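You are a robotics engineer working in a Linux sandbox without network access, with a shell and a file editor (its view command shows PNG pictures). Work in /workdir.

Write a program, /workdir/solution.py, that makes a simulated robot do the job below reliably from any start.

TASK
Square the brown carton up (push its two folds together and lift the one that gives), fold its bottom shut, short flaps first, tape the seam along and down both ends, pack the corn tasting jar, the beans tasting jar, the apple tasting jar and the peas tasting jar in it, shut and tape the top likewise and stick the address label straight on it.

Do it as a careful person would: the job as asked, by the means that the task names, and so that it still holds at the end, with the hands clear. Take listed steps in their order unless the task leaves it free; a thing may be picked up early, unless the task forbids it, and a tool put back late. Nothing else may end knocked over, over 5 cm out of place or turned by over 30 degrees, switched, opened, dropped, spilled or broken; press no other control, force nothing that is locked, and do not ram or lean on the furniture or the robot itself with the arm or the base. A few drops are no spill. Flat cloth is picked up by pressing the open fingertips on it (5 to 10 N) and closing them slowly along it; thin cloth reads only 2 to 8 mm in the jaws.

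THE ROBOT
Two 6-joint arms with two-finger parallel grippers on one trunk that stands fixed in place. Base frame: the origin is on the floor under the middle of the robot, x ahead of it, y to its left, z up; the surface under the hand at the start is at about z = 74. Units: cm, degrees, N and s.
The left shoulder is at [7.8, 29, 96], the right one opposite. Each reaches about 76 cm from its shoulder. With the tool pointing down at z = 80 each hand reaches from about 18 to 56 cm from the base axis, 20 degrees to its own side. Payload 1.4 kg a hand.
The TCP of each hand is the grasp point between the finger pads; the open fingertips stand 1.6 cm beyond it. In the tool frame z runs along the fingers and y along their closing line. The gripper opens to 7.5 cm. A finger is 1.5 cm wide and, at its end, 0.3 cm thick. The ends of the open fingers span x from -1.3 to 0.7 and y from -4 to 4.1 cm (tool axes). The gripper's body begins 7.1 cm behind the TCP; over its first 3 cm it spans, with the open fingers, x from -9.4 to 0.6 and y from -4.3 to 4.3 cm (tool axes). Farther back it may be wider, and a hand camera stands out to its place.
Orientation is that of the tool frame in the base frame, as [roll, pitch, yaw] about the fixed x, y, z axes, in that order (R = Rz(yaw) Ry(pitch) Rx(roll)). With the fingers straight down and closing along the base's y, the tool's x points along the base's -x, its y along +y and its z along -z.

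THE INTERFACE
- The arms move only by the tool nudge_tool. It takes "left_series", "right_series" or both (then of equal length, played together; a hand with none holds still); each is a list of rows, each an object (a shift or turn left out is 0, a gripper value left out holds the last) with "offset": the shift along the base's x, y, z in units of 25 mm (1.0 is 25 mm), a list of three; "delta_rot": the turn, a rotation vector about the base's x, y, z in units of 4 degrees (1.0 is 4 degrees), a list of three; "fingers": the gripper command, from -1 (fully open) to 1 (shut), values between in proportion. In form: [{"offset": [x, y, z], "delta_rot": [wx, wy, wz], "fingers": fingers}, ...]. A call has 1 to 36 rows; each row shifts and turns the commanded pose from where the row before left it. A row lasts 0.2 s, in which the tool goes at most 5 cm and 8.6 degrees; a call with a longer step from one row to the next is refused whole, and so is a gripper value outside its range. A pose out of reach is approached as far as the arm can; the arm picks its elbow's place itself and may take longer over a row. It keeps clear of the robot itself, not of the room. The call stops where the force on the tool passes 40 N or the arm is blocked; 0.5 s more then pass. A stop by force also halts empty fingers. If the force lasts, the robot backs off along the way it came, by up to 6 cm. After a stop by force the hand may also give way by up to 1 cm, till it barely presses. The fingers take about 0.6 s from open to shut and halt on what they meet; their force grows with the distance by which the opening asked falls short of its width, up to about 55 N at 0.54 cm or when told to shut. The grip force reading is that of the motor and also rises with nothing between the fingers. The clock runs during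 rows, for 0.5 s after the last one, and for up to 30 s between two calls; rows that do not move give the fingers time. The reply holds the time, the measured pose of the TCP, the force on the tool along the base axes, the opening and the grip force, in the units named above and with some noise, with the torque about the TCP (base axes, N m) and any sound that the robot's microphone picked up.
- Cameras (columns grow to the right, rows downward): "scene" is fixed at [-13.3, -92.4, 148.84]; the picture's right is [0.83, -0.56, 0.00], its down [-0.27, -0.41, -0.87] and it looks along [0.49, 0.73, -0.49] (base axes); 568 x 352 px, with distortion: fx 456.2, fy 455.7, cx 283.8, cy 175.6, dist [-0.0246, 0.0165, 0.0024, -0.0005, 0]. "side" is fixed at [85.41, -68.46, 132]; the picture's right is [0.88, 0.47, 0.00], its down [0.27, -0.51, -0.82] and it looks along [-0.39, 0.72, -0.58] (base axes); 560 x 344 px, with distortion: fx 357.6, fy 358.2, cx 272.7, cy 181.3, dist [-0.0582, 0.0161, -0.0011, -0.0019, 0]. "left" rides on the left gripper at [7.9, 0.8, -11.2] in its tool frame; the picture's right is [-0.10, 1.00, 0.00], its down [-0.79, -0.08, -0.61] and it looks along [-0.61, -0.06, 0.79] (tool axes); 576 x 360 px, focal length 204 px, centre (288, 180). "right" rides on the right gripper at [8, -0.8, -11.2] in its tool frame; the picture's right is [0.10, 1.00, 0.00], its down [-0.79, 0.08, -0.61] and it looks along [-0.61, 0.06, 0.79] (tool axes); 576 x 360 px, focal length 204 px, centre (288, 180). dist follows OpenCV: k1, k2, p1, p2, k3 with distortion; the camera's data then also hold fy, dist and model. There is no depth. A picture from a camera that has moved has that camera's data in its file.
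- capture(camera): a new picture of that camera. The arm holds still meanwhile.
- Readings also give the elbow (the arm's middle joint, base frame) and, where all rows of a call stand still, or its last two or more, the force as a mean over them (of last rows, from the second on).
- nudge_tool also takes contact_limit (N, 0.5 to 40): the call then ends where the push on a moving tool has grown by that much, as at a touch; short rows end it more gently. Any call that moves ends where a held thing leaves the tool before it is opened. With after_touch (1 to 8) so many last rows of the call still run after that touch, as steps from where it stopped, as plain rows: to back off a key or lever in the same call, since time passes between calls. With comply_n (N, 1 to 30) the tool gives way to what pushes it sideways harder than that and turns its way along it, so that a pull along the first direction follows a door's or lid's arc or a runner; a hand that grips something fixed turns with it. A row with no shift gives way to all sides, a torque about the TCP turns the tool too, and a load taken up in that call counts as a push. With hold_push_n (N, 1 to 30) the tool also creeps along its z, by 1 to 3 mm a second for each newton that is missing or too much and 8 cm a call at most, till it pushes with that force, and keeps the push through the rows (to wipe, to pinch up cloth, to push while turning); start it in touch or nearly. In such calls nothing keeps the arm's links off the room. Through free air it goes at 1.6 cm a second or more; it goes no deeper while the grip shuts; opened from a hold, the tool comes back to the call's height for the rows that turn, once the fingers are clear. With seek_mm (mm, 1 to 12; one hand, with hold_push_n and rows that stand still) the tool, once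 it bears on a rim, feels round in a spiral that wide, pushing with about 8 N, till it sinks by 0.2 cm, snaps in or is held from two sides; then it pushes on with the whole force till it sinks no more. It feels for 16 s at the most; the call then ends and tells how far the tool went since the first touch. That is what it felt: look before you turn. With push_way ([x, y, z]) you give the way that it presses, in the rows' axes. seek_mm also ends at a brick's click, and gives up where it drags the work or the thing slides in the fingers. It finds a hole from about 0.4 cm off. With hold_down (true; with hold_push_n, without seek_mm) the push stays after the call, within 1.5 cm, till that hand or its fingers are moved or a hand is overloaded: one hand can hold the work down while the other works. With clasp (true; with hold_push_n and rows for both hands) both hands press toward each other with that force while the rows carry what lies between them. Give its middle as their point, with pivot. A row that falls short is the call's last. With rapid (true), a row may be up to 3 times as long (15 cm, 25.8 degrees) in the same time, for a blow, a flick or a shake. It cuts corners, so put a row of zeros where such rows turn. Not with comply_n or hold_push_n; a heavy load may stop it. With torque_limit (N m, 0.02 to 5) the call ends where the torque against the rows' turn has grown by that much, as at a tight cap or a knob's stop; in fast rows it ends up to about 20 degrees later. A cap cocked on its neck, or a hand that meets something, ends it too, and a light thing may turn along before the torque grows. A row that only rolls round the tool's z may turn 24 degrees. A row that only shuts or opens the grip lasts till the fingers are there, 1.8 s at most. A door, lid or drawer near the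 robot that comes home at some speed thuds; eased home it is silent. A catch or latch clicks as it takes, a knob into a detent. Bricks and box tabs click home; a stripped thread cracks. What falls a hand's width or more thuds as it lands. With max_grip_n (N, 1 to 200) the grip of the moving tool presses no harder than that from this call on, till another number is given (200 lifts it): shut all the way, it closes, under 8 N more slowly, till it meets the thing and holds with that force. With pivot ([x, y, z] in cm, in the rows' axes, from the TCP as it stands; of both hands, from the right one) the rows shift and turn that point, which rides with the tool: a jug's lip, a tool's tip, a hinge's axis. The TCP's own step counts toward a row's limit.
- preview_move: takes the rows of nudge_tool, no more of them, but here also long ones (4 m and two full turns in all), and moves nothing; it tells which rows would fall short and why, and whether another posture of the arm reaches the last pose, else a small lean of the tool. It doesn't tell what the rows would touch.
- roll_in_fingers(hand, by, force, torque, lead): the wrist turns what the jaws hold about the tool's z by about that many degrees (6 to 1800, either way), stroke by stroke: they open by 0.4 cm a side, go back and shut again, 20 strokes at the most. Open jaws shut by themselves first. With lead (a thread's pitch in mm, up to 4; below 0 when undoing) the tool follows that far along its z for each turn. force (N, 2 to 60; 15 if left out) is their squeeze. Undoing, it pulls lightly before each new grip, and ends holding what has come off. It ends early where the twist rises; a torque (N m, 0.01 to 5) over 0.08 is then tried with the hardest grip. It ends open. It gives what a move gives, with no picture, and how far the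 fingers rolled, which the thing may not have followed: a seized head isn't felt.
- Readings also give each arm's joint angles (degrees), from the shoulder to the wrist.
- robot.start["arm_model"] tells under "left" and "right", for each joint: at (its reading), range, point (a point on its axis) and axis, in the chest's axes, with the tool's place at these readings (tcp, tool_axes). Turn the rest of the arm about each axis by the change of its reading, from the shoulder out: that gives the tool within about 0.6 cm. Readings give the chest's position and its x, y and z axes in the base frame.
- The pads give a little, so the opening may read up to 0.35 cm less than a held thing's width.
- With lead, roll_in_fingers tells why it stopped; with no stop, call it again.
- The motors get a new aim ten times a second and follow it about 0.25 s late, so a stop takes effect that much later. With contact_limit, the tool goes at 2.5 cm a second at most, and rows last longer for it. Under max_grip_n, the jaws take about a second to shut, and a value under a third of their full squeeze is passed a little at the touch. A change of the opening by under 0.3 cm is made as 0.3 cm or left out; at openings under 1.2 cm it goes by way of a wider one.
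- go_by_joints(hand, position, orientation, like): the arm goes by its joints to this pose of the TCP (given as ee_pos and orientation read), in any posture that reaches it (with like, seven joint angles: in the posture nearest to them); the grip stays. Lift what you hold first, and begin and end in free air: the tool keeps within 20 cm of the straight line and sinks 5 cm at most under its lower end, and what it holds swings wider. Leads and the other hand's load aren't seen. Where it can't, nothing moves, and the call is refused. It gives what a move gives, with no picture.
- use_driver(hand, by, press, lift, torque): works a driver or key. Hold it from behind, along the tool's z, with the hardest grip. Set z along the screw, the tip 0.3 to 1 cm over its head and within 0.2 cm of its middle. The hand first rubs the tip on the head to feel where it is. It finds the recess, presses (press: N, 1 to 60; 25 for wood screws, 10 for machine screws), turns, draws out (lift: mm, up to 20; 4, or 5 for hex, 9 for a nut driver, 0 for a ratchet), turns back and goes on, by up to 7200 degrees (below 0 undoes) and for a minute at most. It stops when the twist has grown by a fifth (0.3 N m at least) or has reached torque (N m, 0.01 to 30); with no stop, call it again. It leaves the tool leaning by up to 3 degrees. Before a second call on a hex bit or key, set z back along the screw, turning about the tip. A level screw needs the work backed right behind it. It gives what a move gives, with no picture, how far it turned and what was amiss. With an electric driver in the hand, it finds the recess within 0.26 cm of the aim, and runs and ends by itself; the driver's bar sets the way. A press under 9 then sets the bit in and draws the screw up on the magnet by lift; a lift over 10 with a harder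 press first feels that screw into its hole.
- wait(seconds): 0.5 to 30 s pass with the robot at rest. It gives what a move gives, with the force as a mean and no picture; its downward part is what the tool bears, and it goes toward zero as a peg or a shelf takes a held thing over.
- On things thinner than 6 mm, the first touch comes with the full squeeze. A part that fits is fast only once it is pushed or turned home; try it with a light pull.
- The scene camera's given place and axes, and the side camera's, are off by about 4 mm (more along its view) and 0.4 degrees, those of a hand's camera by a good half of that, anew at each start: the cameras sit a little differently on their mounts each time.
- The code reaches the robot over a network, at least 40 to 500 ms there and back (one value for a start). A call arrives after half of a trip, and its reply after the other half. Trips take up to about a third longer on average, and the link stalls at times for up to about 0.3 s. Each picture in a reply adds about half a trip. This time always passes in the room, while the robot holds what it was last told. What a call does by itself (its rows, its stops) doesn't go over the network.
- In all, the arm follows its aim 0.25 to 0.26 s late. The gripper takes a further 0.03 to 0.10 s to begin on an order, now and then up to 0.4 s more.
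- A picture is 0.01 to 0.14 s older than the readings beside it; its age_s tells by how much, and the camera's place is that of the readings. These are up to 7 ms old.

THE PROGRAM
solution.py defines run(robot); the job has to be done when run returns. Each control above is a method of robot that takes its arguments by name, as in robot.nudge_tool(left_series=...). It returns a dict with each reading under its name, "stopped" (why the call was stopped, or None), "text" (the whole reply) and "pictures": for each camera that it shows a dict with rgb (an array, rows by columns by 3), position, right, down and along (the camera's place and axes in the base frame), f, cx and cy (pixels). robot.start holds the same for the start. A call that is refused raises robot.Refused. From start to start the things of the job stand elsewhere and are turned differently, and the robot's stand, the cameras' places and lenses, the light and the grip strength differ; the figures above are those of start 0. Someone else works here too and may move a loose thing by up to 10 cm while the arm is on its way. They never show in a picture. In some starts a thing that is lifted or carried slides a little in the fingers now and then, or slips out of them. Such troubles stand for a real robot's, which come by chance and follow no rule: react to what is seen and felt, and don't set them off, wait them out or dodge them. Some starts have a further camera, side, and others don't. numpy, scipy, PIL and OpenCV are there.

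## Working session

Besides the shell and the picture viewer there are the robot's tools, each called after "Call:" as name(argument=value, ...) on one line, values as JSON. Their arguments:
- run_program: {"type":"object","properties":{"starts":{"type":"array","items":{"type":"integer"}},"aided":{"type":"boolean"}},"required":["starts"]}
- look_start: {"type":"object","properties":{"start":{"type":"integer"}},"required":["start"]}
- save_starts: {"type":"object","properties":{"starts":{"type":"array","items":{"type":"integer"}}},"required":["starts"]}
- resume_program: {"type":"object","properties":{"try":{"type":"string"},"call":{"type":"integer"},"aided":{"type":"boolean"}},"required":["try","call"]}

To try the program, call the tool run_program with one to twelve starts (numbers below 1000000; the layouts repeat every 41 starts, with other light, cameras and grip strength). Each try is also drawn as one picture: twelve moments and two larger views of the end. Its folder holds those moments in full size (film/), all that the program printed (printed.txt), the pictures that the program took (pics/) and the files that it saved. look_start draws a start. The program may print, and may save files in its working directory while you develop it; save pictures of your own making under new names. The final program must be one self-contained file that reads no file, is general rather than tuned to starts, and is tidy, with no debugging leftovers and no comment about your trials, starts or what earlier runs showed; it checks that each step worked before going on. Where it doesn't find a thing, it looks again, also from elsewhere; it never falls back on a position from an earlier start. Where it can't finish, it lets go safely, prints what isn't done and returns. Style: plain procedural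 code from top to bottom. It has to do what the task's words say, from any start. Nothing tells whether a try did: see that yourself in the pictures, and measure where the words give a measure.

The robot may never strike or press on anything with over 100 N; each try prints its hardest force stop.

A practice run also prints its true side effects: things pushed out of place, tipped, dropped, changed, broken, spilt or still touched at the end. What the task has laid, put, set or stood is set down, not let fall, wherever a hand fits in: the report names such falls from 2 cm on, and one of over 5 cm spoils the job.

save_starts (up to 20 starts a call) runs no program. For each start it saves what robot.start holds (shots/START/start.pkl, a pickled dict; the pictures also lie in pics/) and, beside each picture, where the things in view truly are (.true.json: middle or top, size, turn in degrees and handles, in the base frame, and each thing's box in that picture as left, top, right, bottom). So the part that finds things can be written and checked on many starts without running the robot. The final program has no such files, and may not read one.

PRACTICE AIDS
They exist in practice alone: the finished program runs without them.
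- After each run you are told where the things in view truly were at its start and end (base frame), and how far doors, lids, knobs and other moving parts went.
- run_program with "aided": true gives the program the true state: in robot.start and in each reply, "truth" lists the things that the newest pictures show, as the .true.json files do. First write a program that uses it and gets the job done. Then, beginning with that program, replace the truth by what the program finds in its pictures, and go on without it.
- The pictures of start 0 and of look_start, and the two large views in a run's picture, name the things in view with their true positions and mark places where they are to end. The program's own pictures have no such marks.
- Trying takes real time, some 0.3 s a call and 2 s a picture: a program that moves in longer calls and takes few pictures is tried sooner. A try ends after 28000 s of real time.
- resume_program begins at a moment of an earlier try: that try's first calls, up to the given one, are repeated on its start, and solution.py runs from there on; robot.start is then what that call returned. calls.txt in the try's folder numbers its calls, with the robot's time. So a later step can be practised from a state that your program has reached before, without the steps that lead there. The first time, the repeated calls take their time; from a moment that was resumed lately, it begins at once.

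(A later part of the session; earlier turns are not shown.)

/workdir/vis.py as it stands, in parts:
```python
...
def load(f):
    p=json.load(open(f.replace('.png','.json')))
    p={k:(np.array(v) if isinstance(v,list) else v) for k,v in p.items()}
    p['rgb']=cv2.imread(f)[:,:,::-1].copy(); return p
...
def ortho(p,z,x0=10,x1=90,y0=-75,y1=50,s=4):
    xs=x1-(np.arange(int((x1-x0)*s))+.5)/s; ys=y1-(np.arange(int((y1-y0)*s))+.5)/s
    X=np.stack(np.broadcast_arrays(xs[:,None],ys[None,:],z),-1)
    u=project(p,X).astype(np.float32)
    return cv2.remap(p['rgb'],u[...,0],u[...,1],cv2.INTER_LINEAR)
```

Call:
run_program(starts=[0,3,9,13,19,21,34,36], aided=true)

```text
start 0: the program ran to its end; ended at 69 s after 45 calls; force stops 0; side effects: none; picture: runs/067_start0/film.png
truly, at the start (base frame, cm): corn tasting jar middle [47.7, 7.6, 77.9], turned 75.0 degrees; brown carton inside top [49.9, -12.7, 81.1], turned -87.0 degrees; beans tasting jar middle [50.0, 16.2, 77.9], turned 75.0 degrees; apple tasting jar middle [39.4, 9.8, 77.9], turned 75.0 degrees; peas tasting jar middle [41.7, 18.5, 77.9], turned 75.0 degrees; address label middle [60.7, 15.8, 81.5], turned -85.0 degrees; brown carton left bottom flap middle [46.2, -10.1, 74.8], turned to 0.0 degrees (shut 90.0, open 0.0); brown carton front bottom flap middle [45.9, -12.9, 74.2], turned to 0.0 degrees (shut 90.0, open 0.0); tasting jar board middle [44.7, 13.0, 74.4], turned 75.0 degrees; brown carton left wall middle [53.8, -9.7, 74.8], turned to 2.0 degrees (shut 90.0, open 0.0); brown carton back bottom flap middle [46.5, -26.3, 75.0], turned to 0.0 degrees (shut 90.0, open 0.0); brown carton right bottom flap middle [47.0, -29.1, 74.4], turned to -0.0 degrees (shut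 90.0, open 0.0); brown carton back wall middle [54.5, -26.0, 75.0], turned to 178.0 degrees (shut 90.0, open 0.0); brown carton left top flap middle [61.4, -9.4, 74.8], turned to 0.0 degrees (shut 90.0, open 0.0); brown carton right wall middle [54.6, -28.8, 74.4], turned to 2.0 degrees (shut 90.0, open 0.0); brown carton front top flap middle [61.9, -12.2, 74.2], turned to 0.0 degrees (shut 90.0, open 0.0)
truly, at the end (base frame, cm): corn tasting jar middle [47.7, 7.6, 77.9], turned 75.0 degrees; brown carton inside top [49.9, -12.7, 81.1], turned -87.0 degrees; beans tasting jar middle [50.0, 16.2, 77.9], turned 75.0 degrees; apple tasting jar middle [39.4, 9.8, 77.9], turned 75.0 degrees; peas tasting jar middle [41.7, 18.5, 77.9], turned 75.0 degrees; address label middle [60.7, 15.8, 81.5], turned -85.0 degrees; brown carton back bottom flap middle [46.5, -26.3, 75.0], turned to 0.0 degrees (shut 90.0, open 0.0); brown carton right bottom flap middle [47.0, -29.1, 74.4], turned to -0.0 degrees (shut 90.0, open 0.0); brown carton back wall middle [54.5, -26.0, 75.0], turned to 178.0 degrees (shut 90.0, open 0.0); brown carton right wall middle [54.6, -28.8, 74.4], turned to 2.0 degrees (shut 90.0, open 0.0); tasting jar board middle [44.7, 13.0, 74.4], turned 75.0 degrees; brown carton front bottom flap middle [45.9, -12.9, 74.2], turned to 0.0 degrees (shut 90.0, open 0.0); brown carton left bottom flap middle [46.2, -10.1, 74.8], turned to 0.0 degrees (shut 90.0, open 0.0); brown carton right top flap middle [62.2, -28.4, 74.4], turned to -0.0 degrees (shut 90.0, open 0.0); brown carton back top flap middle [62.5, -25.6, 75.0], turned to 0.0 degrees (shut 90.0, open 0.0); red tape gun middle [52.7, -54.3, 76.9], turned -1.0 degrees
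truly, parts that move: brown carton left bottom flap turns from 90 (shut) to 0 (open) degrees: 0 at the start, 0 to 0 on the way, 0 at the end; brown carton front bottom flap turns from 90 (shut) to 0 (open) degrees: 0 at the start, 0 to 0 on the way, 0 at the end; brown carton left wall turns from 90 (shut) to 0 (open) degrees: 2 at the start, 2 to 2 on the way, 2 at the end; brown carton back bottom flap turns from 90 (shut) to 0 (open) degrees: 0 at the start, 0 to 0 on the way, 0 at the end; brown carton right bottom flap turns from 90 (shut) to 0 (open) degrees: -0 at the start, -0 to -0 on the way, -0 at the end; brown carton back wall turns from 90 (shut) to 0 (open) degrees: 178 at the start, 178 to 178 on the way, 178 at the end; brown carton left top flap turns from 90 (shut) to 0 (open) degrees: 0 at the start, 0 to 0 on the way, 0 at the end; brown carton right wall turns from 90 (shut) to 0 (open) degrees: 2 at the start, 2 to 2 on the way, 2 at the end
68.8 0.7819643310000002

start 3: the program ran to its end; ended at 73 s after 45 calls; force stops 0; side effects: none; picture: runs/067_start3/film.png
truly, at the start (base frame, cm): brown carton middle [34.7, -16.3, 74.2], turned -67.0 degrees; corn tasting jar middle [38.3, 6.5, 77.9], turned 91.0 degrees; brown carton inside top [31.0, -17.9, 81.1], turned -67.0 degrees; beans tasting jar middle [38.1, 15.5, 77.9], turned 91.0 degrees; apple tasting jar middle [29.7, 6.4, 77.9], turned 91.0 degrees; peas tasting jar middle [29.5, 15.4, 77.9], turned 91.0 degrees; address label middle [49.4, 12.1, 81.5], turned -108.0 degrees; tasting jar board middle [33.9, 10.9, 74.4], turned 91.0 degrees; brown carton left bottom flap middle [26.6, -16.7, 74.8], turned to 0.0 degrees (shut 90.0, open 0.0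); brown carton left wall middle [33.6, -13.8, 74.8], turned to 2.0 degrees (shut 90.0, open 0.0); brown carton front bottom flap middle [27.3, -19.4, 74.2], turned to 0.0 degrees (shut 90.0, open 0.0); brown carton left top flap middle [40.7, -10.9, 74.8], turned to 0.0 degrees (shut 90.0, open 0.0); brown carton front top flap middle [42.1, -13.3, 74.2], turned to 0.0 degrees (shut 90.0, open 0.0); label feeder middle [52.5, 11.1, 77.7], turned -108.0 degrees; brown carton back bottom flap middle [32.5, -31.9, 75.0], turned to 0.0 degrees (shut 90.0, open 0.0); brown carton back wall middle [39.9, -28.8, 75.0], turned to 178.0 degrees (shut 90.0, open 0.0)
truly, at the end (base frame, cm): brown carton middle [34.7, -16.3, 74.2], turned -67.0 degrees; corn tasting jar middle [38.3, 6.5, 77.9], turned 91.0 degrees; brown carton inside top [31.0, -17.9, 81.1], turned -67.0 degrees; beans tasting jar middle [38.1, 15.5, 77.9], turned 91.0 degrees; apple tasting jar middle [29.7, 6.4, 77.9], turned 91.0 degrees; peas tasting jar middle [29.5, 15.4, 77.9], turned 91.0 degrees; address label middle [49.4, 12.1, 81.5], turned -108.0 degrees; brown carton back wall middle [39.9, -28.8, 75.0], turned to 178.0 degrees (shut 90.0, open 0.0); brown carton back bottom flap middle [32.5, -31.9, 75.0], turned to 0.0 degrees (shut 90.0, open 0.0); brown carton right bottom flap middle [33.9, -34.3, 74.4], turned to -0.0 degrees (shut 90.0, open 0.0); brown carton right wall middle [41.0, -31.4, 74.4], turned to 2.0 degrees (shut 90.0, open 0.0); brown carton back top flap middle [47.3, -25.7, 75.0], turned to 0.0 degrees (shut 90.0, open 0.0); brown carton right top flap middle [48.0, -28.4, 74.4], turned to -0.0 degrees (shut 90.0, open 0.0); red tape gun middle [36.5, -51.0, 76.9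], turned -8.0 degrees; black hose plug middle [54.9, 30.6, 75.6], turned -41.0 degrees; black hose plug middle [55.2, 34.4, 75.6], turned 32.0 degrees
truly, parts that move: brown carton left bottom flap turns from 90 (shut) to 0 (open) degrees: 0 at the start, 0 to 0 on the way, 0 at the end; brown carton left wall turns from 90 (shut) to 0 (open) degrees: 2 at the start, 2 to 2 on the way, 2 at the end; brown carton front bottom flap turns from 90 (shut) to 0 (open) degrees: 0 at the start, 0 to 0 on the way, 0 at the end; brown carton left top flap turns from 90 (shut) to 0 (open) degrees: 0 at the start, 0 to 0 on the way, 0 at the end; brown carton front top flap turns from 90 (shut) to 0 (open) degrees: 0 at the start, 0 to 0 on the way, 0 at the end; brown carton back bottom flap turns from 90 (shut) to 0 (open) degrees: 0 at the start, 0 to 0 on the way, 0 at the end; brown carton back wall turns from 90 (shut) to 0 (open) degrees: 178 at the start, 178 to 178 on the way, 178 at the end; brown carton right bottom flap turns from 90 (shut) to 0 (open) degrees: -0 at the start, -0 to -0 on the way, -0 at the end
72.2 0.834837794

start 9: the program ran to its end; ended at 70 s after 45 calls; force stops 0; side effects: none; picture: runs/067_start9/film.png
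truly, at the start (base frame, cm): corn tasting jar middle [33.4, 30.4, 77.9], turned -100.0 degrees; brown carton inside top [35.9, -7.3, 81.1], turned -117.0 degrees; beans tasting jar middle [31.9, 21.5, 77.9], turned -100.0 degrees; apple tasting jar middle [41.9, 28.9, 77.9], turned -100.0 degrees; peas tasting jar middle [40.4, 20.1, 77.9], turned -100.0 degrees; address label middle [51.4, 14.8, 81.5], turned -93.0 degrees; brown carton left bottom flap middle [33.9, -3.1, 74.8], turned to 0.0 degrees (shut 90.0, open 0.0); brown carton front bottom flap middle [32.3, -5.4, 74.2], turned to 0.0 degrees (shut 90.0, open 0.0); brown carton left wall middle [40.7, -6.6, 74.8], turned to 2.0 degrees (shut 90.0, open 0.0); brown carton back bottom flap middle [26.1, -17.4, 75.0], turned to 0.0 degrees (shut 90.0, open 0.0); brown carton right bottom flap middle [25.2, -20.1, 74.4], turned to -0.0 degrees (shut 90.0, open 0.0); brown carton back wall middle [33.3, -21.1, 75.0], turned to 178.0 degrees (shut 90.0, open 0.0); tasting jar board middle [36.9, 25.2, 74.4], turned -100.0 degrees; brown carton left top flap middle [47.4, -10.1, 74.8], turned to 0.0 degrees (shut 90.0, open 0.0); brown carton front top flap middle [46.5, -12.7, 74.2], turned to 0.0 degrees (shut 90.0, open 0.0); brown carton right wall middle [32.0, -23.6, 74.4], turned to 2.0 degrees (shut 90.0, open 0.0)
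truly, at the end (base frame, cm): brown carton inside top [35.9, -7.3, 81.1], turned -117.0 degrees; beans tasting jar middle [31.9, 21.5, 77.9], turned -100.0 degrees; apple tasting jar middle [41.9, 28.9, 77.9], turned -100.0 degrees; peas tasting jar middle [40.4, 20.1, 77.9], turned -100.0 degrees; address label middle [51.4, 14.8, 81.5], turned -93.0 degrees; red tape gun middle [37.7, -43.5, 76.9], turned -2.0 degrees; brown carton right top flap middle [38.8, -27.0, 74.4], turned to -0.0 degrees (shut 90.0, open 0.0); brown carton back top flap middle [40.4, -24.7, 75.0], turned to 0.0 degrees (shut 90.0, open 0.0); tasting jar board middle [36.9, 25.2, 74.4], turned -100.0 degrees; brown carton right wall middle [32.0, -23.6, 74.4], turned to 2.0 degrees (shut 90.0, open 0.0); brown carton back wall middle [33.3, -21.1, 75.0], turned to 178.0 degrees (shut 90.0, open 0.0); brown carton right bottom flap middle [25.2, -20.1, 74.4], turned to -0.0 degrees (shut 90.0, open 0.0); brown carton back bottom flap middle [26.1, -17.4, 75.0], turned to 0.0 degrees (shut 90.0, open 0.0); black hose plug middle [57.1, 29.0, 75.6], turned -42.0 degrees; black hose plug middle [57.4, 32.8, 75.6], turned 30.0 degrees; yellow hose plug middle [57.8, 36.5, 75.6], turned -19.0 degrees
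truly, parts that move: brown carton left bottom flap turns from 90 (shut) to 0 (open) degrees: 0 at the start, 0 to 0 on the way, 0 at the end; brown carton front bottom flap turns from 90 (shut) to 0 (open) degrees: 0 at the start, 0 to 0 on the way, 0 at the end; brown carton left wall turns from 90 (shut) to 0 (open) degrees: 2 at the start, 2 to 2 on the way, 2 at the end; brown carton back bottom flap turns from 90 (shut) to 0 (open) degrees: 0 at the start, 0 to 0 on the way, 0 at the end; brown carton right bottom flap turns from 90 (shut) to 0 (open) degrees: -0 at the start, -0 to -0 on the way, -0 at the end; brown carton back wall turns from 90 (shut) to 0 (open) degrees: 178 at the start, 178 to 178 on the way, 178 at the end; brown carton left top flap turns from 90 (shut) to 0 (open) degrees: 0 at the start, 0 to 0 on the way, 0 at the end; brown carton front top flap turns from 90 (shut) to 0 (open) degrees: 0 at the start, 0 to 0 on the way, 0 at the end
69.4 0.8162054540000001

start 13: the program ran to its end; ended at 68 s after 45 calls; force stops 0; side effects: none; picture: runs/067_start13/film.png
truly, at the start (base frame, cm): brown carton middle [32.4, 1.0, 74.2], turned -92.0 degrees; corn tasting jar middle [22.3, 36.4, 77.9], turned -96.0 degrees; brown carton inside top [28.4, 1.1, 81.1], turned -92.0 degrees; beans tasting jar middle [21.3, 27.4, 77.9], turned -96.0 degrees; apple tasting jar middle [30.9, 35.4, 77.9], turned -96.0 degrees; peas tasting jar middle [29.9, 26.5, 77.9], turned -96.0 degrees; address label middle [45.7, 21.6, 81.5], turned -101.0 degrees; brown carton left bottom flap middle [24.9, 4.0, 74.8], turned to 0.0 degrees (shut 90.0, open 0.0); brown carton left wall middle [32.5, 3.7, 74.8], turned to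 2.0 degrees (shut 90.0, open 0.0); brown carton front bottom flap middle [24.4, 1.3, 74.2], turned to 0.0 degrees (shut 90.0, open 0.0); brown carton left top flap middle [40.1, 3.4, 74.8], turned to 0.0 degrees (shut 90.0, open 0.0); brown carton back bottom flap middle [23.9, -12.2, 75.0], turned to 0.0 degrees (shut 90.0, open 0.0); brown carton back wall middle [31.9, -12.5, 75.0], turned to 178.0 degrees (shut 90.0, open 0.0); brown carton front top flap middle [40.4, 0.7, 74.2], turned to 0.0 degrees (shut 90.0, open 0.0); tasting jar board middle [26.1, 31.4, 74.4], turned -96.0 degrees; brown carton back top flap middle [39.9, -12.8, 75.0], turned to 0.0 degrees (shut 90.0, open 0.0)
truly, at the end (base frame, cm): corn tasting jar middle [22.3, 36.4, 77.9], turned -96.0 degrees; brown carton inside top [28.4, 1.1, 81.1], turned -92.0 degrees; beans tasting jar middle [21.3, 27.4, 77.9], turned -96.0 degrees; apple tasting jar middle [30.9, 35.4, 77.9], turned -96.0 degrees; peas tasting jar middle [29.9, 26.5, 77.9], turned -96.0 degrees; address label middle [45.7, 21.6, 81.5], turned -101.0 degrees; red tape gun middle [40.4, -43.9, 76.9], turned -4.0 degrees; black hose plug middle [46.6, 38.8, 75.6], turned -31.0 degrees; tasting jar board middle [26.1, 31.4, 74.4], turned -96.0 degrees; black hose plug middle [46.2, 42.5, 75.6], turned 42.0 degrees; label feeder middle [49.0, 21.0, 77.7], turned -101.0 degrees; yellow hose plug middle [45.9, 46.3, 75.6], turned -8.0 degrees; brown carton right top flap middle [39.4, -15.6, 74.4], turned to -0.0 degrees (shut 90.0, open 0.0); brown carton right wall middle [31.8, -15.3, 74.4], turned to 2.0 degrees (shut 90.0, open 0.0); yellow hose plug middle [45.5, 50.1, 75.6], turned 19.0 degrees; brown carton back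 top flap middle [39.9, -12.8, 75.0], turned to 0.0 degrees (shut 90.0, open 0.0)
truly, parts that move: brown carton left bottom flap turns from 90 (shut) to 0 (open) degrees: 0 at the start, 0 to 0 on the way, 0 at the end; brown carton left wall turns from 90 (shut) to 0 (open) degrees: 2 at the start, 2 to 2 on the way, 2 at the end; brown carton front bottom flap turns from 90 (shut) to 0 (open) degrees: 0 at the start, 0 to 0 on the way, 0 at the end; brown carton left top flap turns from 90 (shut) to 0 (open) degrees: 0 at the start, 0 to 0 on the way, 0 at the end; brown carton back bottom flap turns from 90 (shut) to 0 (open) degrees: 0 at the start, 0 to 0 on the way, 0 at the end; brown carton back wall turns from 90 (shut) to 0 (open) degrees: 178 at the start, 178 to 178 on the way, 178 at the end; brown carton front top flap turns from 90 (shut) to 0 (open) degrees: 0 at the start, 0 to 0 on the way, 0 at the end; brown carton back top flap turns from 90 (shut) to 0 (open) degrees: 0 at the start, 0 to 0 on the way, 0 at the end
67.0 0.844076177

start 19: the program ran to its end; ended at 73 s after 45 calls; force stops 0; side effects: none; picture: runs/067_start19/film.png
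truly, at the start (base frame, cm): brown carton middle [38.2, -24.7, 74.2], turned -99.0 degrees; corn tasting jar middle [27.3, 8.1, 77.9], turned 7.0 degrees; brown carton inside top [34.3, -24.1, 81.1], turned -99.0 degrees; beans tasting jar middle [36.3, 9.2, 77.9], turned 7.0 degrees; apple tasting jar middle [26.3, 16.6, 77.9], turned 7.0 degrees; peas tasting jar middle [35.2, 17.8, 77.9], turned 7.0 degrees; address label middle [47.4, -0.9, 81.5], turned -83.0 degrees; tasting jar board middle [31.3, 12.9, 74.4], turned 7.0 degrees; label feeder middle [50.7, -0.5, 77.7], turned -83.0 degrees; brown carton left bottom flap middle [31.1, -20.7, 74.8], turned to 0.0 degrees (shut 90.0, open 0.0); brown carton front bottom flap middle [30.3, -23.4, 74.2], turned to 0.0 degrees (shut 90.0, open 0.0); black hose plug middle [54.0, 19.8, 75.6], turned -43.0 degrees; brown carton left wall middle [38.6, -22.0, 74.8], turned to 2.0 degrees (shut 90.0, open 0.0); black hose plug middle [54.4, 23.6, 75.6], turned 30.0 degrees; yellow hose plug middle [54.8, 27.4, 75.6], turned -19.0 degrees; brown carton left top flap middle [46.1, -23.2, 74.8], turned to 0.0 degrees (shut 90.0, open 0.0)
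truly, at the end (base frame, cm): corn tasting jar middle [27.3, 8.1, 77.9], turned 7.0 degrees; brown carton inside top [34.3, -24.1, 81.1], turned -99.0 degrees; beans tasting jar middle [36.3, 9.2, 77.9], turned 7.0 degrees; apple tasting jar middle [26.3, 16.6, 77.9], turned 7.0 degrees; peas tasting jar middle [35.2, 17.8, 77.9], turned 7.0 degrees; address label middle [47.4, -0.9, 81.5], turned -83.0 degrees; brown carton back wall middle [35.9, -38.0, 75.0], turned to 178.0 degrees (shut 90.0, open 0.0); brown carton back top flap middle [43.8, -39.3, 75.0], turned to 0.0 degrees (shut 90.0, open 0.0); brown carton back bottom flap middle [28.0, -36.7, 75.0], turned to 0.0 degrees (shut 90.0, open 0.0); brown carton left wall middle [38.6, -22.0, 74.8], turned to 2.0 degrees (shut 90.0, open 0.0); brown carton front top flap middle [46.1, -26.0, 74.2], turned to 0.0 degrees (shut 90.0, open 0.0); brown carton front bottom flap middle [30.3, -23.4, 74.2], turned to 0.0 degrees (shut 90.0, open 0.0); brown carton left top flap middle [46.1, -23.2, 74.8], turned to 0.0 degrees (shut 90.0, open 0.0); brown carton left bottom flap middle [31.1, -20.7, 74.8], turned to 0.0 degrees (shut 90.0, open 0.0); yellow hose plug middle [55.2, 31.1, 75.6], turned 7.0 degrees; yellow hose plug middle [54.8, 27.4, 75.6], turned -19.0 degrees
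truly, parts that move: brown carton left bottom flap turns from 90 (shut) to 0 (open) degrees: 0 at the start, 0 to 0 on the way, 0 at the end; brown carton front bottom flap turns from 90 (shut) to 0 (open) degrees: 0 at the start, 0 to 0 on the way, 0 at the end; brown carton left wall turns from 90 (shut) to 0 (open) degrees: 2 at the start, 2 to 2 on the way, 2 at the end; brown carton left top flap turns from 90 (shut) to 0 (open) degrees: 0 at the start, 0 to 0 on the way, 0 at the end; brown carton back wall turns from 90 (shut) to 0 (open) degrees: 178 at the start, 178 to 178 on the way, 178 at the end; brown carton back top flap turns from 90 (shut) to 0 (open) degrees: 0 at the start, 0 to 0 on the way, 0 at the end; brown carton back bottom flap turns from 90 (shut) to 0 (open) degrees: 0 at the start, 0 to 0 on the way, 0 at the end; brown carton front top flap turns from 90 (shut) to 0 (open) degrees: 0 at the start, 0 to 0 on the way, 0 at the end
72.4 0.8184721610000001

start 21: the program crashed; ended at 4 s after 2 calls; force stops 0; side effects: none; picture: runs/067_start21/film.png
truly, at the start (base frame, cm): corn tasting jar middle [35.7, 5.9, 77.9], turned -99.0 degrees; brown carton inside top [44.8, -22.8, 81.1], turned -123.0 degrees; beans tasting jar middle [34.4, -3.0, 77.9], turned -99.0 degrees; apple tasting jar middle [44.2, 4.6, 77.9], turned -99.0 degrees; peas tasting jar middle [42.9, -4.3, 77.9], turned -99.0 degrees; address label middle [54.8, 2.1, 81.5], turned -86.0 degrees; brown carton left bottom flap middle [43.3, -18.5, 74.8], turned to 0.0 degrees (shut 90.0, open 0.0); brown carton front bottom flap middle [41.4, -20.6, 74.2], turned to 0.0 degrees (shut 90.0, open 0.0); tasting jar board middle [39.3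, 0.8, 74.4], turned -99.0 degrees; brown carton back bottom flap middle [34.1, -31.9, 75.0], turned to 0.0 degrees (shut 90.0, open 0.0); brown carton left wall middle [49.7, -22.7, 74.8], turned to 2.0 degrees (shut 90.0, open 0.0); brown carton right bottom flap middle [32.9, -34.5, 74.4], turned to -0.0 degrees (shut 90.0, open 0.0); brown carton back wall middle [40.8, -36.3, 75.0], turned to 178.0 degrees (shut 90.0, open 0.0); brown carton right wall middle [39.3, -38.6, 74.4], turned to 2.0 degrees (shut 90.0, open 0.0); brown carton left top flap middle [56.0, -26.8, 74.8], turned to 0.0 degrees (shut 90.0, open 0.0); brown carton front top flap middle [54.9, -29.3, 74.2], turned to 0.0 degrees (shut 90.0, open 0.0)
truly, at the end (base frame, cm): corn tasting jar middle [35.7, 5.9, 77.9], turned -99.0 degrees; brown carton inside top [44.8, -22.8, 81.1], turned -123.0 degrees; beans tasting jar middle [34.4, -3.0, 77.9], turned -99.0 degrees; apple tasting jar middle [44.2, 4.6, 77.9], turned -99.0 degrees; peas tasting jar middle [42.9, -4.3, 77.9], turned -99.0 degrees; address label middle [54.8, 2.1, 81.5], turned -86.0 degrees; brown carton back bottom flap middle [34.1, -31.9, 75.0], turned to 0.0 degrees (shut 90.0, open 0.0); brown carton back wall middle [40.8, -36.3, 75.0], turned to 178.0 degrees (shut 90.0, open 0.0); brown carton right bottom flap middle [32.9, -34.5, 74.4], turned to -0.0 degrees (shut 90.0, open 0.0); brown carton right wall middle [39.3, -38.6, 74.4], turned to 2.0 degrees (shut 90.0, open 0.0); brown carton back top flap middle [47.5, -40.7, 75.0], turned to 0.0 degrees (shut 90.0, open 0.0); brown carton front bottom flap middle [41.4, -20.6, 74.2], turned to 0.0 degrees (shut 90.0, open 0.0); brown carton right top flap middle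 [45.7, -42.8, 74.4], turned to -0.0 degrees (shut 90.0, open 0.0); brown carton left bottom flap middle [43.3, -18.5, 74.8], turned to 0.0 degrees (shut 90.0, open 0.0); brown carton left wall middle [49.7, -22.7, 74.8], turned to 2.0 degrees (shut 90.0, open 0.0); brown carton front top flap middle [54.9, -29.3, 74.2], turned to 0.0 degrees (shut 90.0, open 0.0)
truly, parts that move: brown carton left bottom flap turns from 90 (shut) to 0 (open) degrees: 0 at the start, 0 to 0 on the way, 0 at the end; brown carton front bottom flap turns from 90 (shut) to 0 (open) degrees: 0 at the start, 0 to 0 on the way, 0 at the end; brown carton back bottom flap turns from 90 (shut) to 0 (open) degrees: 0 at the start, 0 to 0 on the way, 0 at the end; brown carton left wall turns from 90 (shut) to 0 (open) degrees: 2 at the start, 2 to 2 on the way, 2 at the end; brown carton right bottom flap turns from 90 (shut) to 0 (open) degrees: -0 at the start, -0 to -0 on the way, -0 at the end; brown carton back wall turns from 90 (shut) to 0 (open) degrees: 178 at the start, 178 to 178 on the way, 178 at the end; brown carton right wall turns from 90 (shut) to 0 (open) degrees: 2 at the start, 2 to 2 on the way, 2 at the end; brown carton left top flap turns from 90 (shut) to 0 (open) degrees: 0 at the start, 0 to 0 on the way, 0 at the end
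  NOTE 2 the left forearm leant on something, up to 14 N
  NOTE 2 stops so far: 1
Traceback (most recent call last):
  File "solution.py", line 5, in run
    views=survey()
  File "/workdir/job.py", line 535, in survey
    travel(hand, way_at(hand, np.array(q, float), WIDE))
    ~~~~~~^^^^^^^^^^^^^^^^^^^^^^^^^^^^^^^^^^^^^^^^^^^^^^
  File "/workdir/job.py", line 405, in travel
    need(not stopped, 'a move was cut short: %s' % LINK['now']['stopped'])
    ~~~~^^^^^^^^^^^^^^^^^^^^^^^^^^^^^^^^^^^^^^^^^^^^^^^^^^^^^^^^^^^^^^^^^^
  File "/workdir/job.py", line 284, in need
    raise RuntimeError(trouble)
RuntimeError: a move was cut short: stopped in row 7 (left hand): the arm was blocked (forearm on something outside); the commanded pose is now the measured one

start 34: the program ran to its end; ended at 69 s after 45 calls; force stops 0; side effects: none; picture: runs/067_start34/film.png
truly, at the start (base frame, cm): brown carton middle [42.6, -27.8, 74.2], turned -17.0 degrees; corn tasting jar middle [38.7, 8.9, 77.9], turned -101.0 degrees; brown carton inside top [41.4, -31.6, 81.1], turned -17.0 degrees; beans tasting jar middle [36.9, 0.1, 77.9], turned -101.0 degrees; apple tasting jar middle [47.1, 7.2, 77.9], turned -101.0 degrees; peas tasting jar middle [45.3, -1.6, 77.9], turned -101.0 degrees; address label middle [58.6, 5.7, 81.5], turned -110.0 degrees; brown carton left wall middle [39.9, -27.0, 74.8], turned to 2.0 degrees (shut 90.0, open 0.0); brown carton left top flap middle [42.2, -19.7, 74.8], turned to 0.0 degrees (shut 90.0, open 0.0); brown carton front top flap middle [45.0, -20.2, 74.2], turned to 0.0 degrees (shut 90.0, open 0.0); tasting jar board middle [42.0, 3.6, 74.4], turned -101.0 degrees; brown carton left bottom flap middle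 [37.7, -34.3, 74.8], turned to 0.0 degrees (shut 90.0, open 0.0); brown carton front bottom flap middle [40.2, -35.5, 74.2], turned to 0.0 degrees (shut 90.0, open 0.0); brown carton back wall middle [55.5, -31.9, 75.0], turned to 178.0 degrees (shut 90.0, open 0.0); brown carton back top flap middle [57.8, -24.2, 75.0], turned to 0.0 degrees (shut 90.0, open 0.0); brown carton back bottom flap middle [53.1, -39.5, 75.0], turned to 0.0 degrees (shut 90.0, open 0.0)
truly, at the end (base frame, cm): brown carton middle [42.6, -27.8, 74.2], turned -17.0 degrees; corn tasting jar middle [38.7, 8.9, 77.9], turned -101.0 degrees; brown carton inside top [41.4, -31.6, 81.1], turned -17.0 degrees; beans tasting jar middle [36.9, 0.1, 77.9], turned -101.0 degrees; apple tasting jar middle [47.1, 7.2, 77.9], turned -101.0 degrees; peas tasting jar middle [45.3, -1.6, 77.9], turned -101.0 degrees; address label middle [58.6, 5.7, 81.5], turned -110.0 degrees; brown carton left bottom flap middle [37.7, -34.3, 74.8], turned to 0.0 degrees (shut 90.0, open 0.0); brown carton left wall middle [39.9, -27.0, 74.8], turned to 2.0 degrees (shut 90.0, open 0.0); brown carton front bottom flap middle [40.2, -35.5, 74.2], turned to 0.0 degrees (shut 90.0, open 0.0); brown carton left top flap middle [42.2, -19.7, 74.8], turned to 0.0 degrees (shut 90.0, open 0.0); brown carton front top flap middle [45.0, -20.2, 74.2], turned to 0.0 degrees (shut 90.0, open 0.0); brown carton back bottom flap middle [53.1, -39.5, 75.0], turned to 0.0 degrees (shut 90.0, open 0.0); brown carton back wall middle [55.5, -31.9, 75.0], turned to 178.0 degrees (shut 90.0, open 0.0); brown carton back top flap middle [57.8, -24.2, 75.0], turned to 0.0 degrees (shut 90.0, open 0.0); red tape gun middle [46.9, -54.8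, 76.9], turned -17.0 degrees
truly, parts that move: brown carton left wall turns from 90 (shut) to 0 (open) degrees: 2 at the start, 2 to 2 on the way, 2 at the end; brown carton left top flap turns from 90 (shut) to 0 (open) degrees: 0 at the start, 0 to 0 on the way, 0 at the end; brown carton front top flap turns from 90 (shut) to 0 (open) degrees: 0 at the start, 0 to 0 on the way, 0 at the end; brown carton left bottom flap turns from 90 (shut) to 0 (open) degrees: 0 at the start, 0 to 0 on the way, 0 at the end; brown carton front bottom flap turns from 90 (shut) to 0 (open) degrees: 0 at the start, 0 to 0 on the way, 0 at the end; brown carton back wall turns from 90 (shut) to 0 (open) degrees: 178 at the start, 178 to 178 on the way, 178 at the end; brown carton back top flap turns from 90 (shut) to 0 (open) degrees: 0 at the start, 0 to 0 on the way, 0 at the end; brown carton back bottom flap turns from 90 (shut) to 0 (open) degrees: 0 at the start, 0 to 0 on the way, 0 at the end
68.6 0.7920453970000001

start 36: the program ran to its end; ended at 66 s after 45 calls; force stops 0; side effects: none; picture: runs/067_start36/film.png
truly, at the start (base frame, cm): brown carton middle [46.2, -9.0, 74.2], turned 15.0 degrees; corn tasting jar middle [37.4, 24.8, 77.9], turned 8.0 degrees; brown carton inside top [47.2, -12.8, 81.1], turned 15.0 degrees; beans tasting jar middle [46.4, 26.1, 77.9], turned 8.0 degrees; apple tasting jar middle [36.2, 33.3, 77.9], turned 8.0 degrees; peas tasting jar middle [45.1, 34.6, 77.9], turned 8.0 degrees; address label middle [58.7, 23.4, 81.5], turned -69.0 degrees; brown carton left top flap middle [41.6, -2.3, 74.8], turned to 0.0 degrees (shut 90.0, open 0.0); brown carton left wall middle [43.5, -9.7, 74.8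], turned to 2.0 degrees (shut 90.0, open 0.0); brown carton front top flap middle [44.2, -1.2, 74.2], turned to 0.0 degrees (shut 90.0, open 0.0); tasting jar board middle [41.3, 29.7, 74.4], turned 8.0 degrees; brown carton left bottom flap middle [45.5, -17.0, 74.8], turned to 0.0 degrees (shut 90.0, open 0.0); brown carton front bottom flap middle [48.2, -16.7, 74.2], turned to 0.0 degrees (shut 90.0, open 0.0); brown carton back top flap middle [57.2, 2.2, 75.0], turned to 0.0 degrees (shut 90.0, open 0.0); brown carton back wall middle [59.3, -5.6, 75.0], turned to 178.0 degrees (shut 90.0, open 0.0); label feeder middle [61.8, 24.6, 77.7], turned -69.0 degrees
truly, at the end (base frame, cm): brown carton middle [46.2, -9.0, 74.2], turned 15.0 degrees; corn tasting jar middle [37.4, 24.8, 77.9], turned 8.0 degrees; brown carton inside top [47.2, -12.8, 81.1], turned 15.0 degrees; beans tasting jar middle [46.4, 26.1, 77.9], turned 8.0 degrees; apple tasting jar middle [36.2, 33.3, 77.9], turned 8.0 degrees; peas tasting jar middle [45.1, 34.6, 77.9], turned 8.0 degrees; address label middle [58.7, 23.4, 81.5], turned -69.0 degrees; tasting jar board middle [41.3, 29.7, 74.4], turned 8.0 degrees; red tape gun middle [48.8, -41.2, 76.9], turned 3.0 degrees; brown carton left bottom flap middle [45.5, -17.0, 74.8], turned to 0.0 degrees (shut 90.0, open 0.0); brown carton front bottom flap middle [48.2, -16.7, 74.2], turned to 0.0 degrees (shut 90.0, open 0.0); black hose plug middle [59.1, 39.6, 75.6], turned -34.0 degrees; label feeder middle [61.8, 24.6, 77.7], turned -69.0 degrees; black hose plug middle [59.0, 43.4, 75.6], turned 38.0 degrees; brown carton left wall middle [43.5, -9.7, 74.8], turned to 2.0 degrees (shut 90.0, open 0.0); yellow hose plug middle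 [58.8, 47.2, 75.6], turned -11.0 degrees
truly, parts that move: brown carton left top flap turns from 90 (shut) to 0 (open) degrees: 0 at the start, 0 to 0 on the way, 0 at the end; brown carton left wall turns from 90 (shut) to 0 (open) degrees: 2 at the start, 2 to 2 on the way, 2 at the end; brown carton front top flap turns from 90 (shut) to 0 (open) degrees: 0 at the start, 0 to 0 on the way, 0 at the end; brown carton left bottom flap turns from 90 (shut) to 0 (open) degrees: 0 at the start, 0 to 0 on the way, 0 at the end; brown carton front bottom flap turns from 90 (shut) to 0 (open) degrees: 0 at the start, 0 to 0 on the way, 0 at the end; brown carton back top flap turns from 90 (shut) to 0 (open) degrees: 0 at the start, 0 to 0 on the way, 0 at the end; brown carton back wall turns from 90 (shut) to 0 (open) degrees: 178 at the start, 178 to 178 on the way, 178 at the end; brown carton back bottom flap turns from 90 (shut) to 0 (open) degrees: 0 at the start, 0 to 0 on the way, 0 at the end
65.8 0.880421372
```

```bash
cd /workdir && python3 - <<'E'
import vis,cv2,numpy as np
ims=[]
for s in (21,19,34,37,20,13):
    o=[vis.ortho(vis.load('shots/%d/pics/000_%s.png'%(s,c)),74,0,100,-80,80,3) for c in ('scene',)]
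    im=o[0][:,:,::-1].copy()
    for y in range(-80,81,10): cv2.line(im,((80-y)*3,0),((80-y)*3,300 if y==40 else 8),(0,255,0)); cv2.putText(im,str(y),((80-y)*3-6,18),0,.3,(0,255,0))
    cv2.putText(im,str(s),(5,290),0,.6,(0,255,0)); ims.append(im)
cv2.imwrite('tmp/m.png',np.vstack([np.hstack(ims[:3]),np.hstack(ims[3:])]))
E
```

```text
(no output)
```

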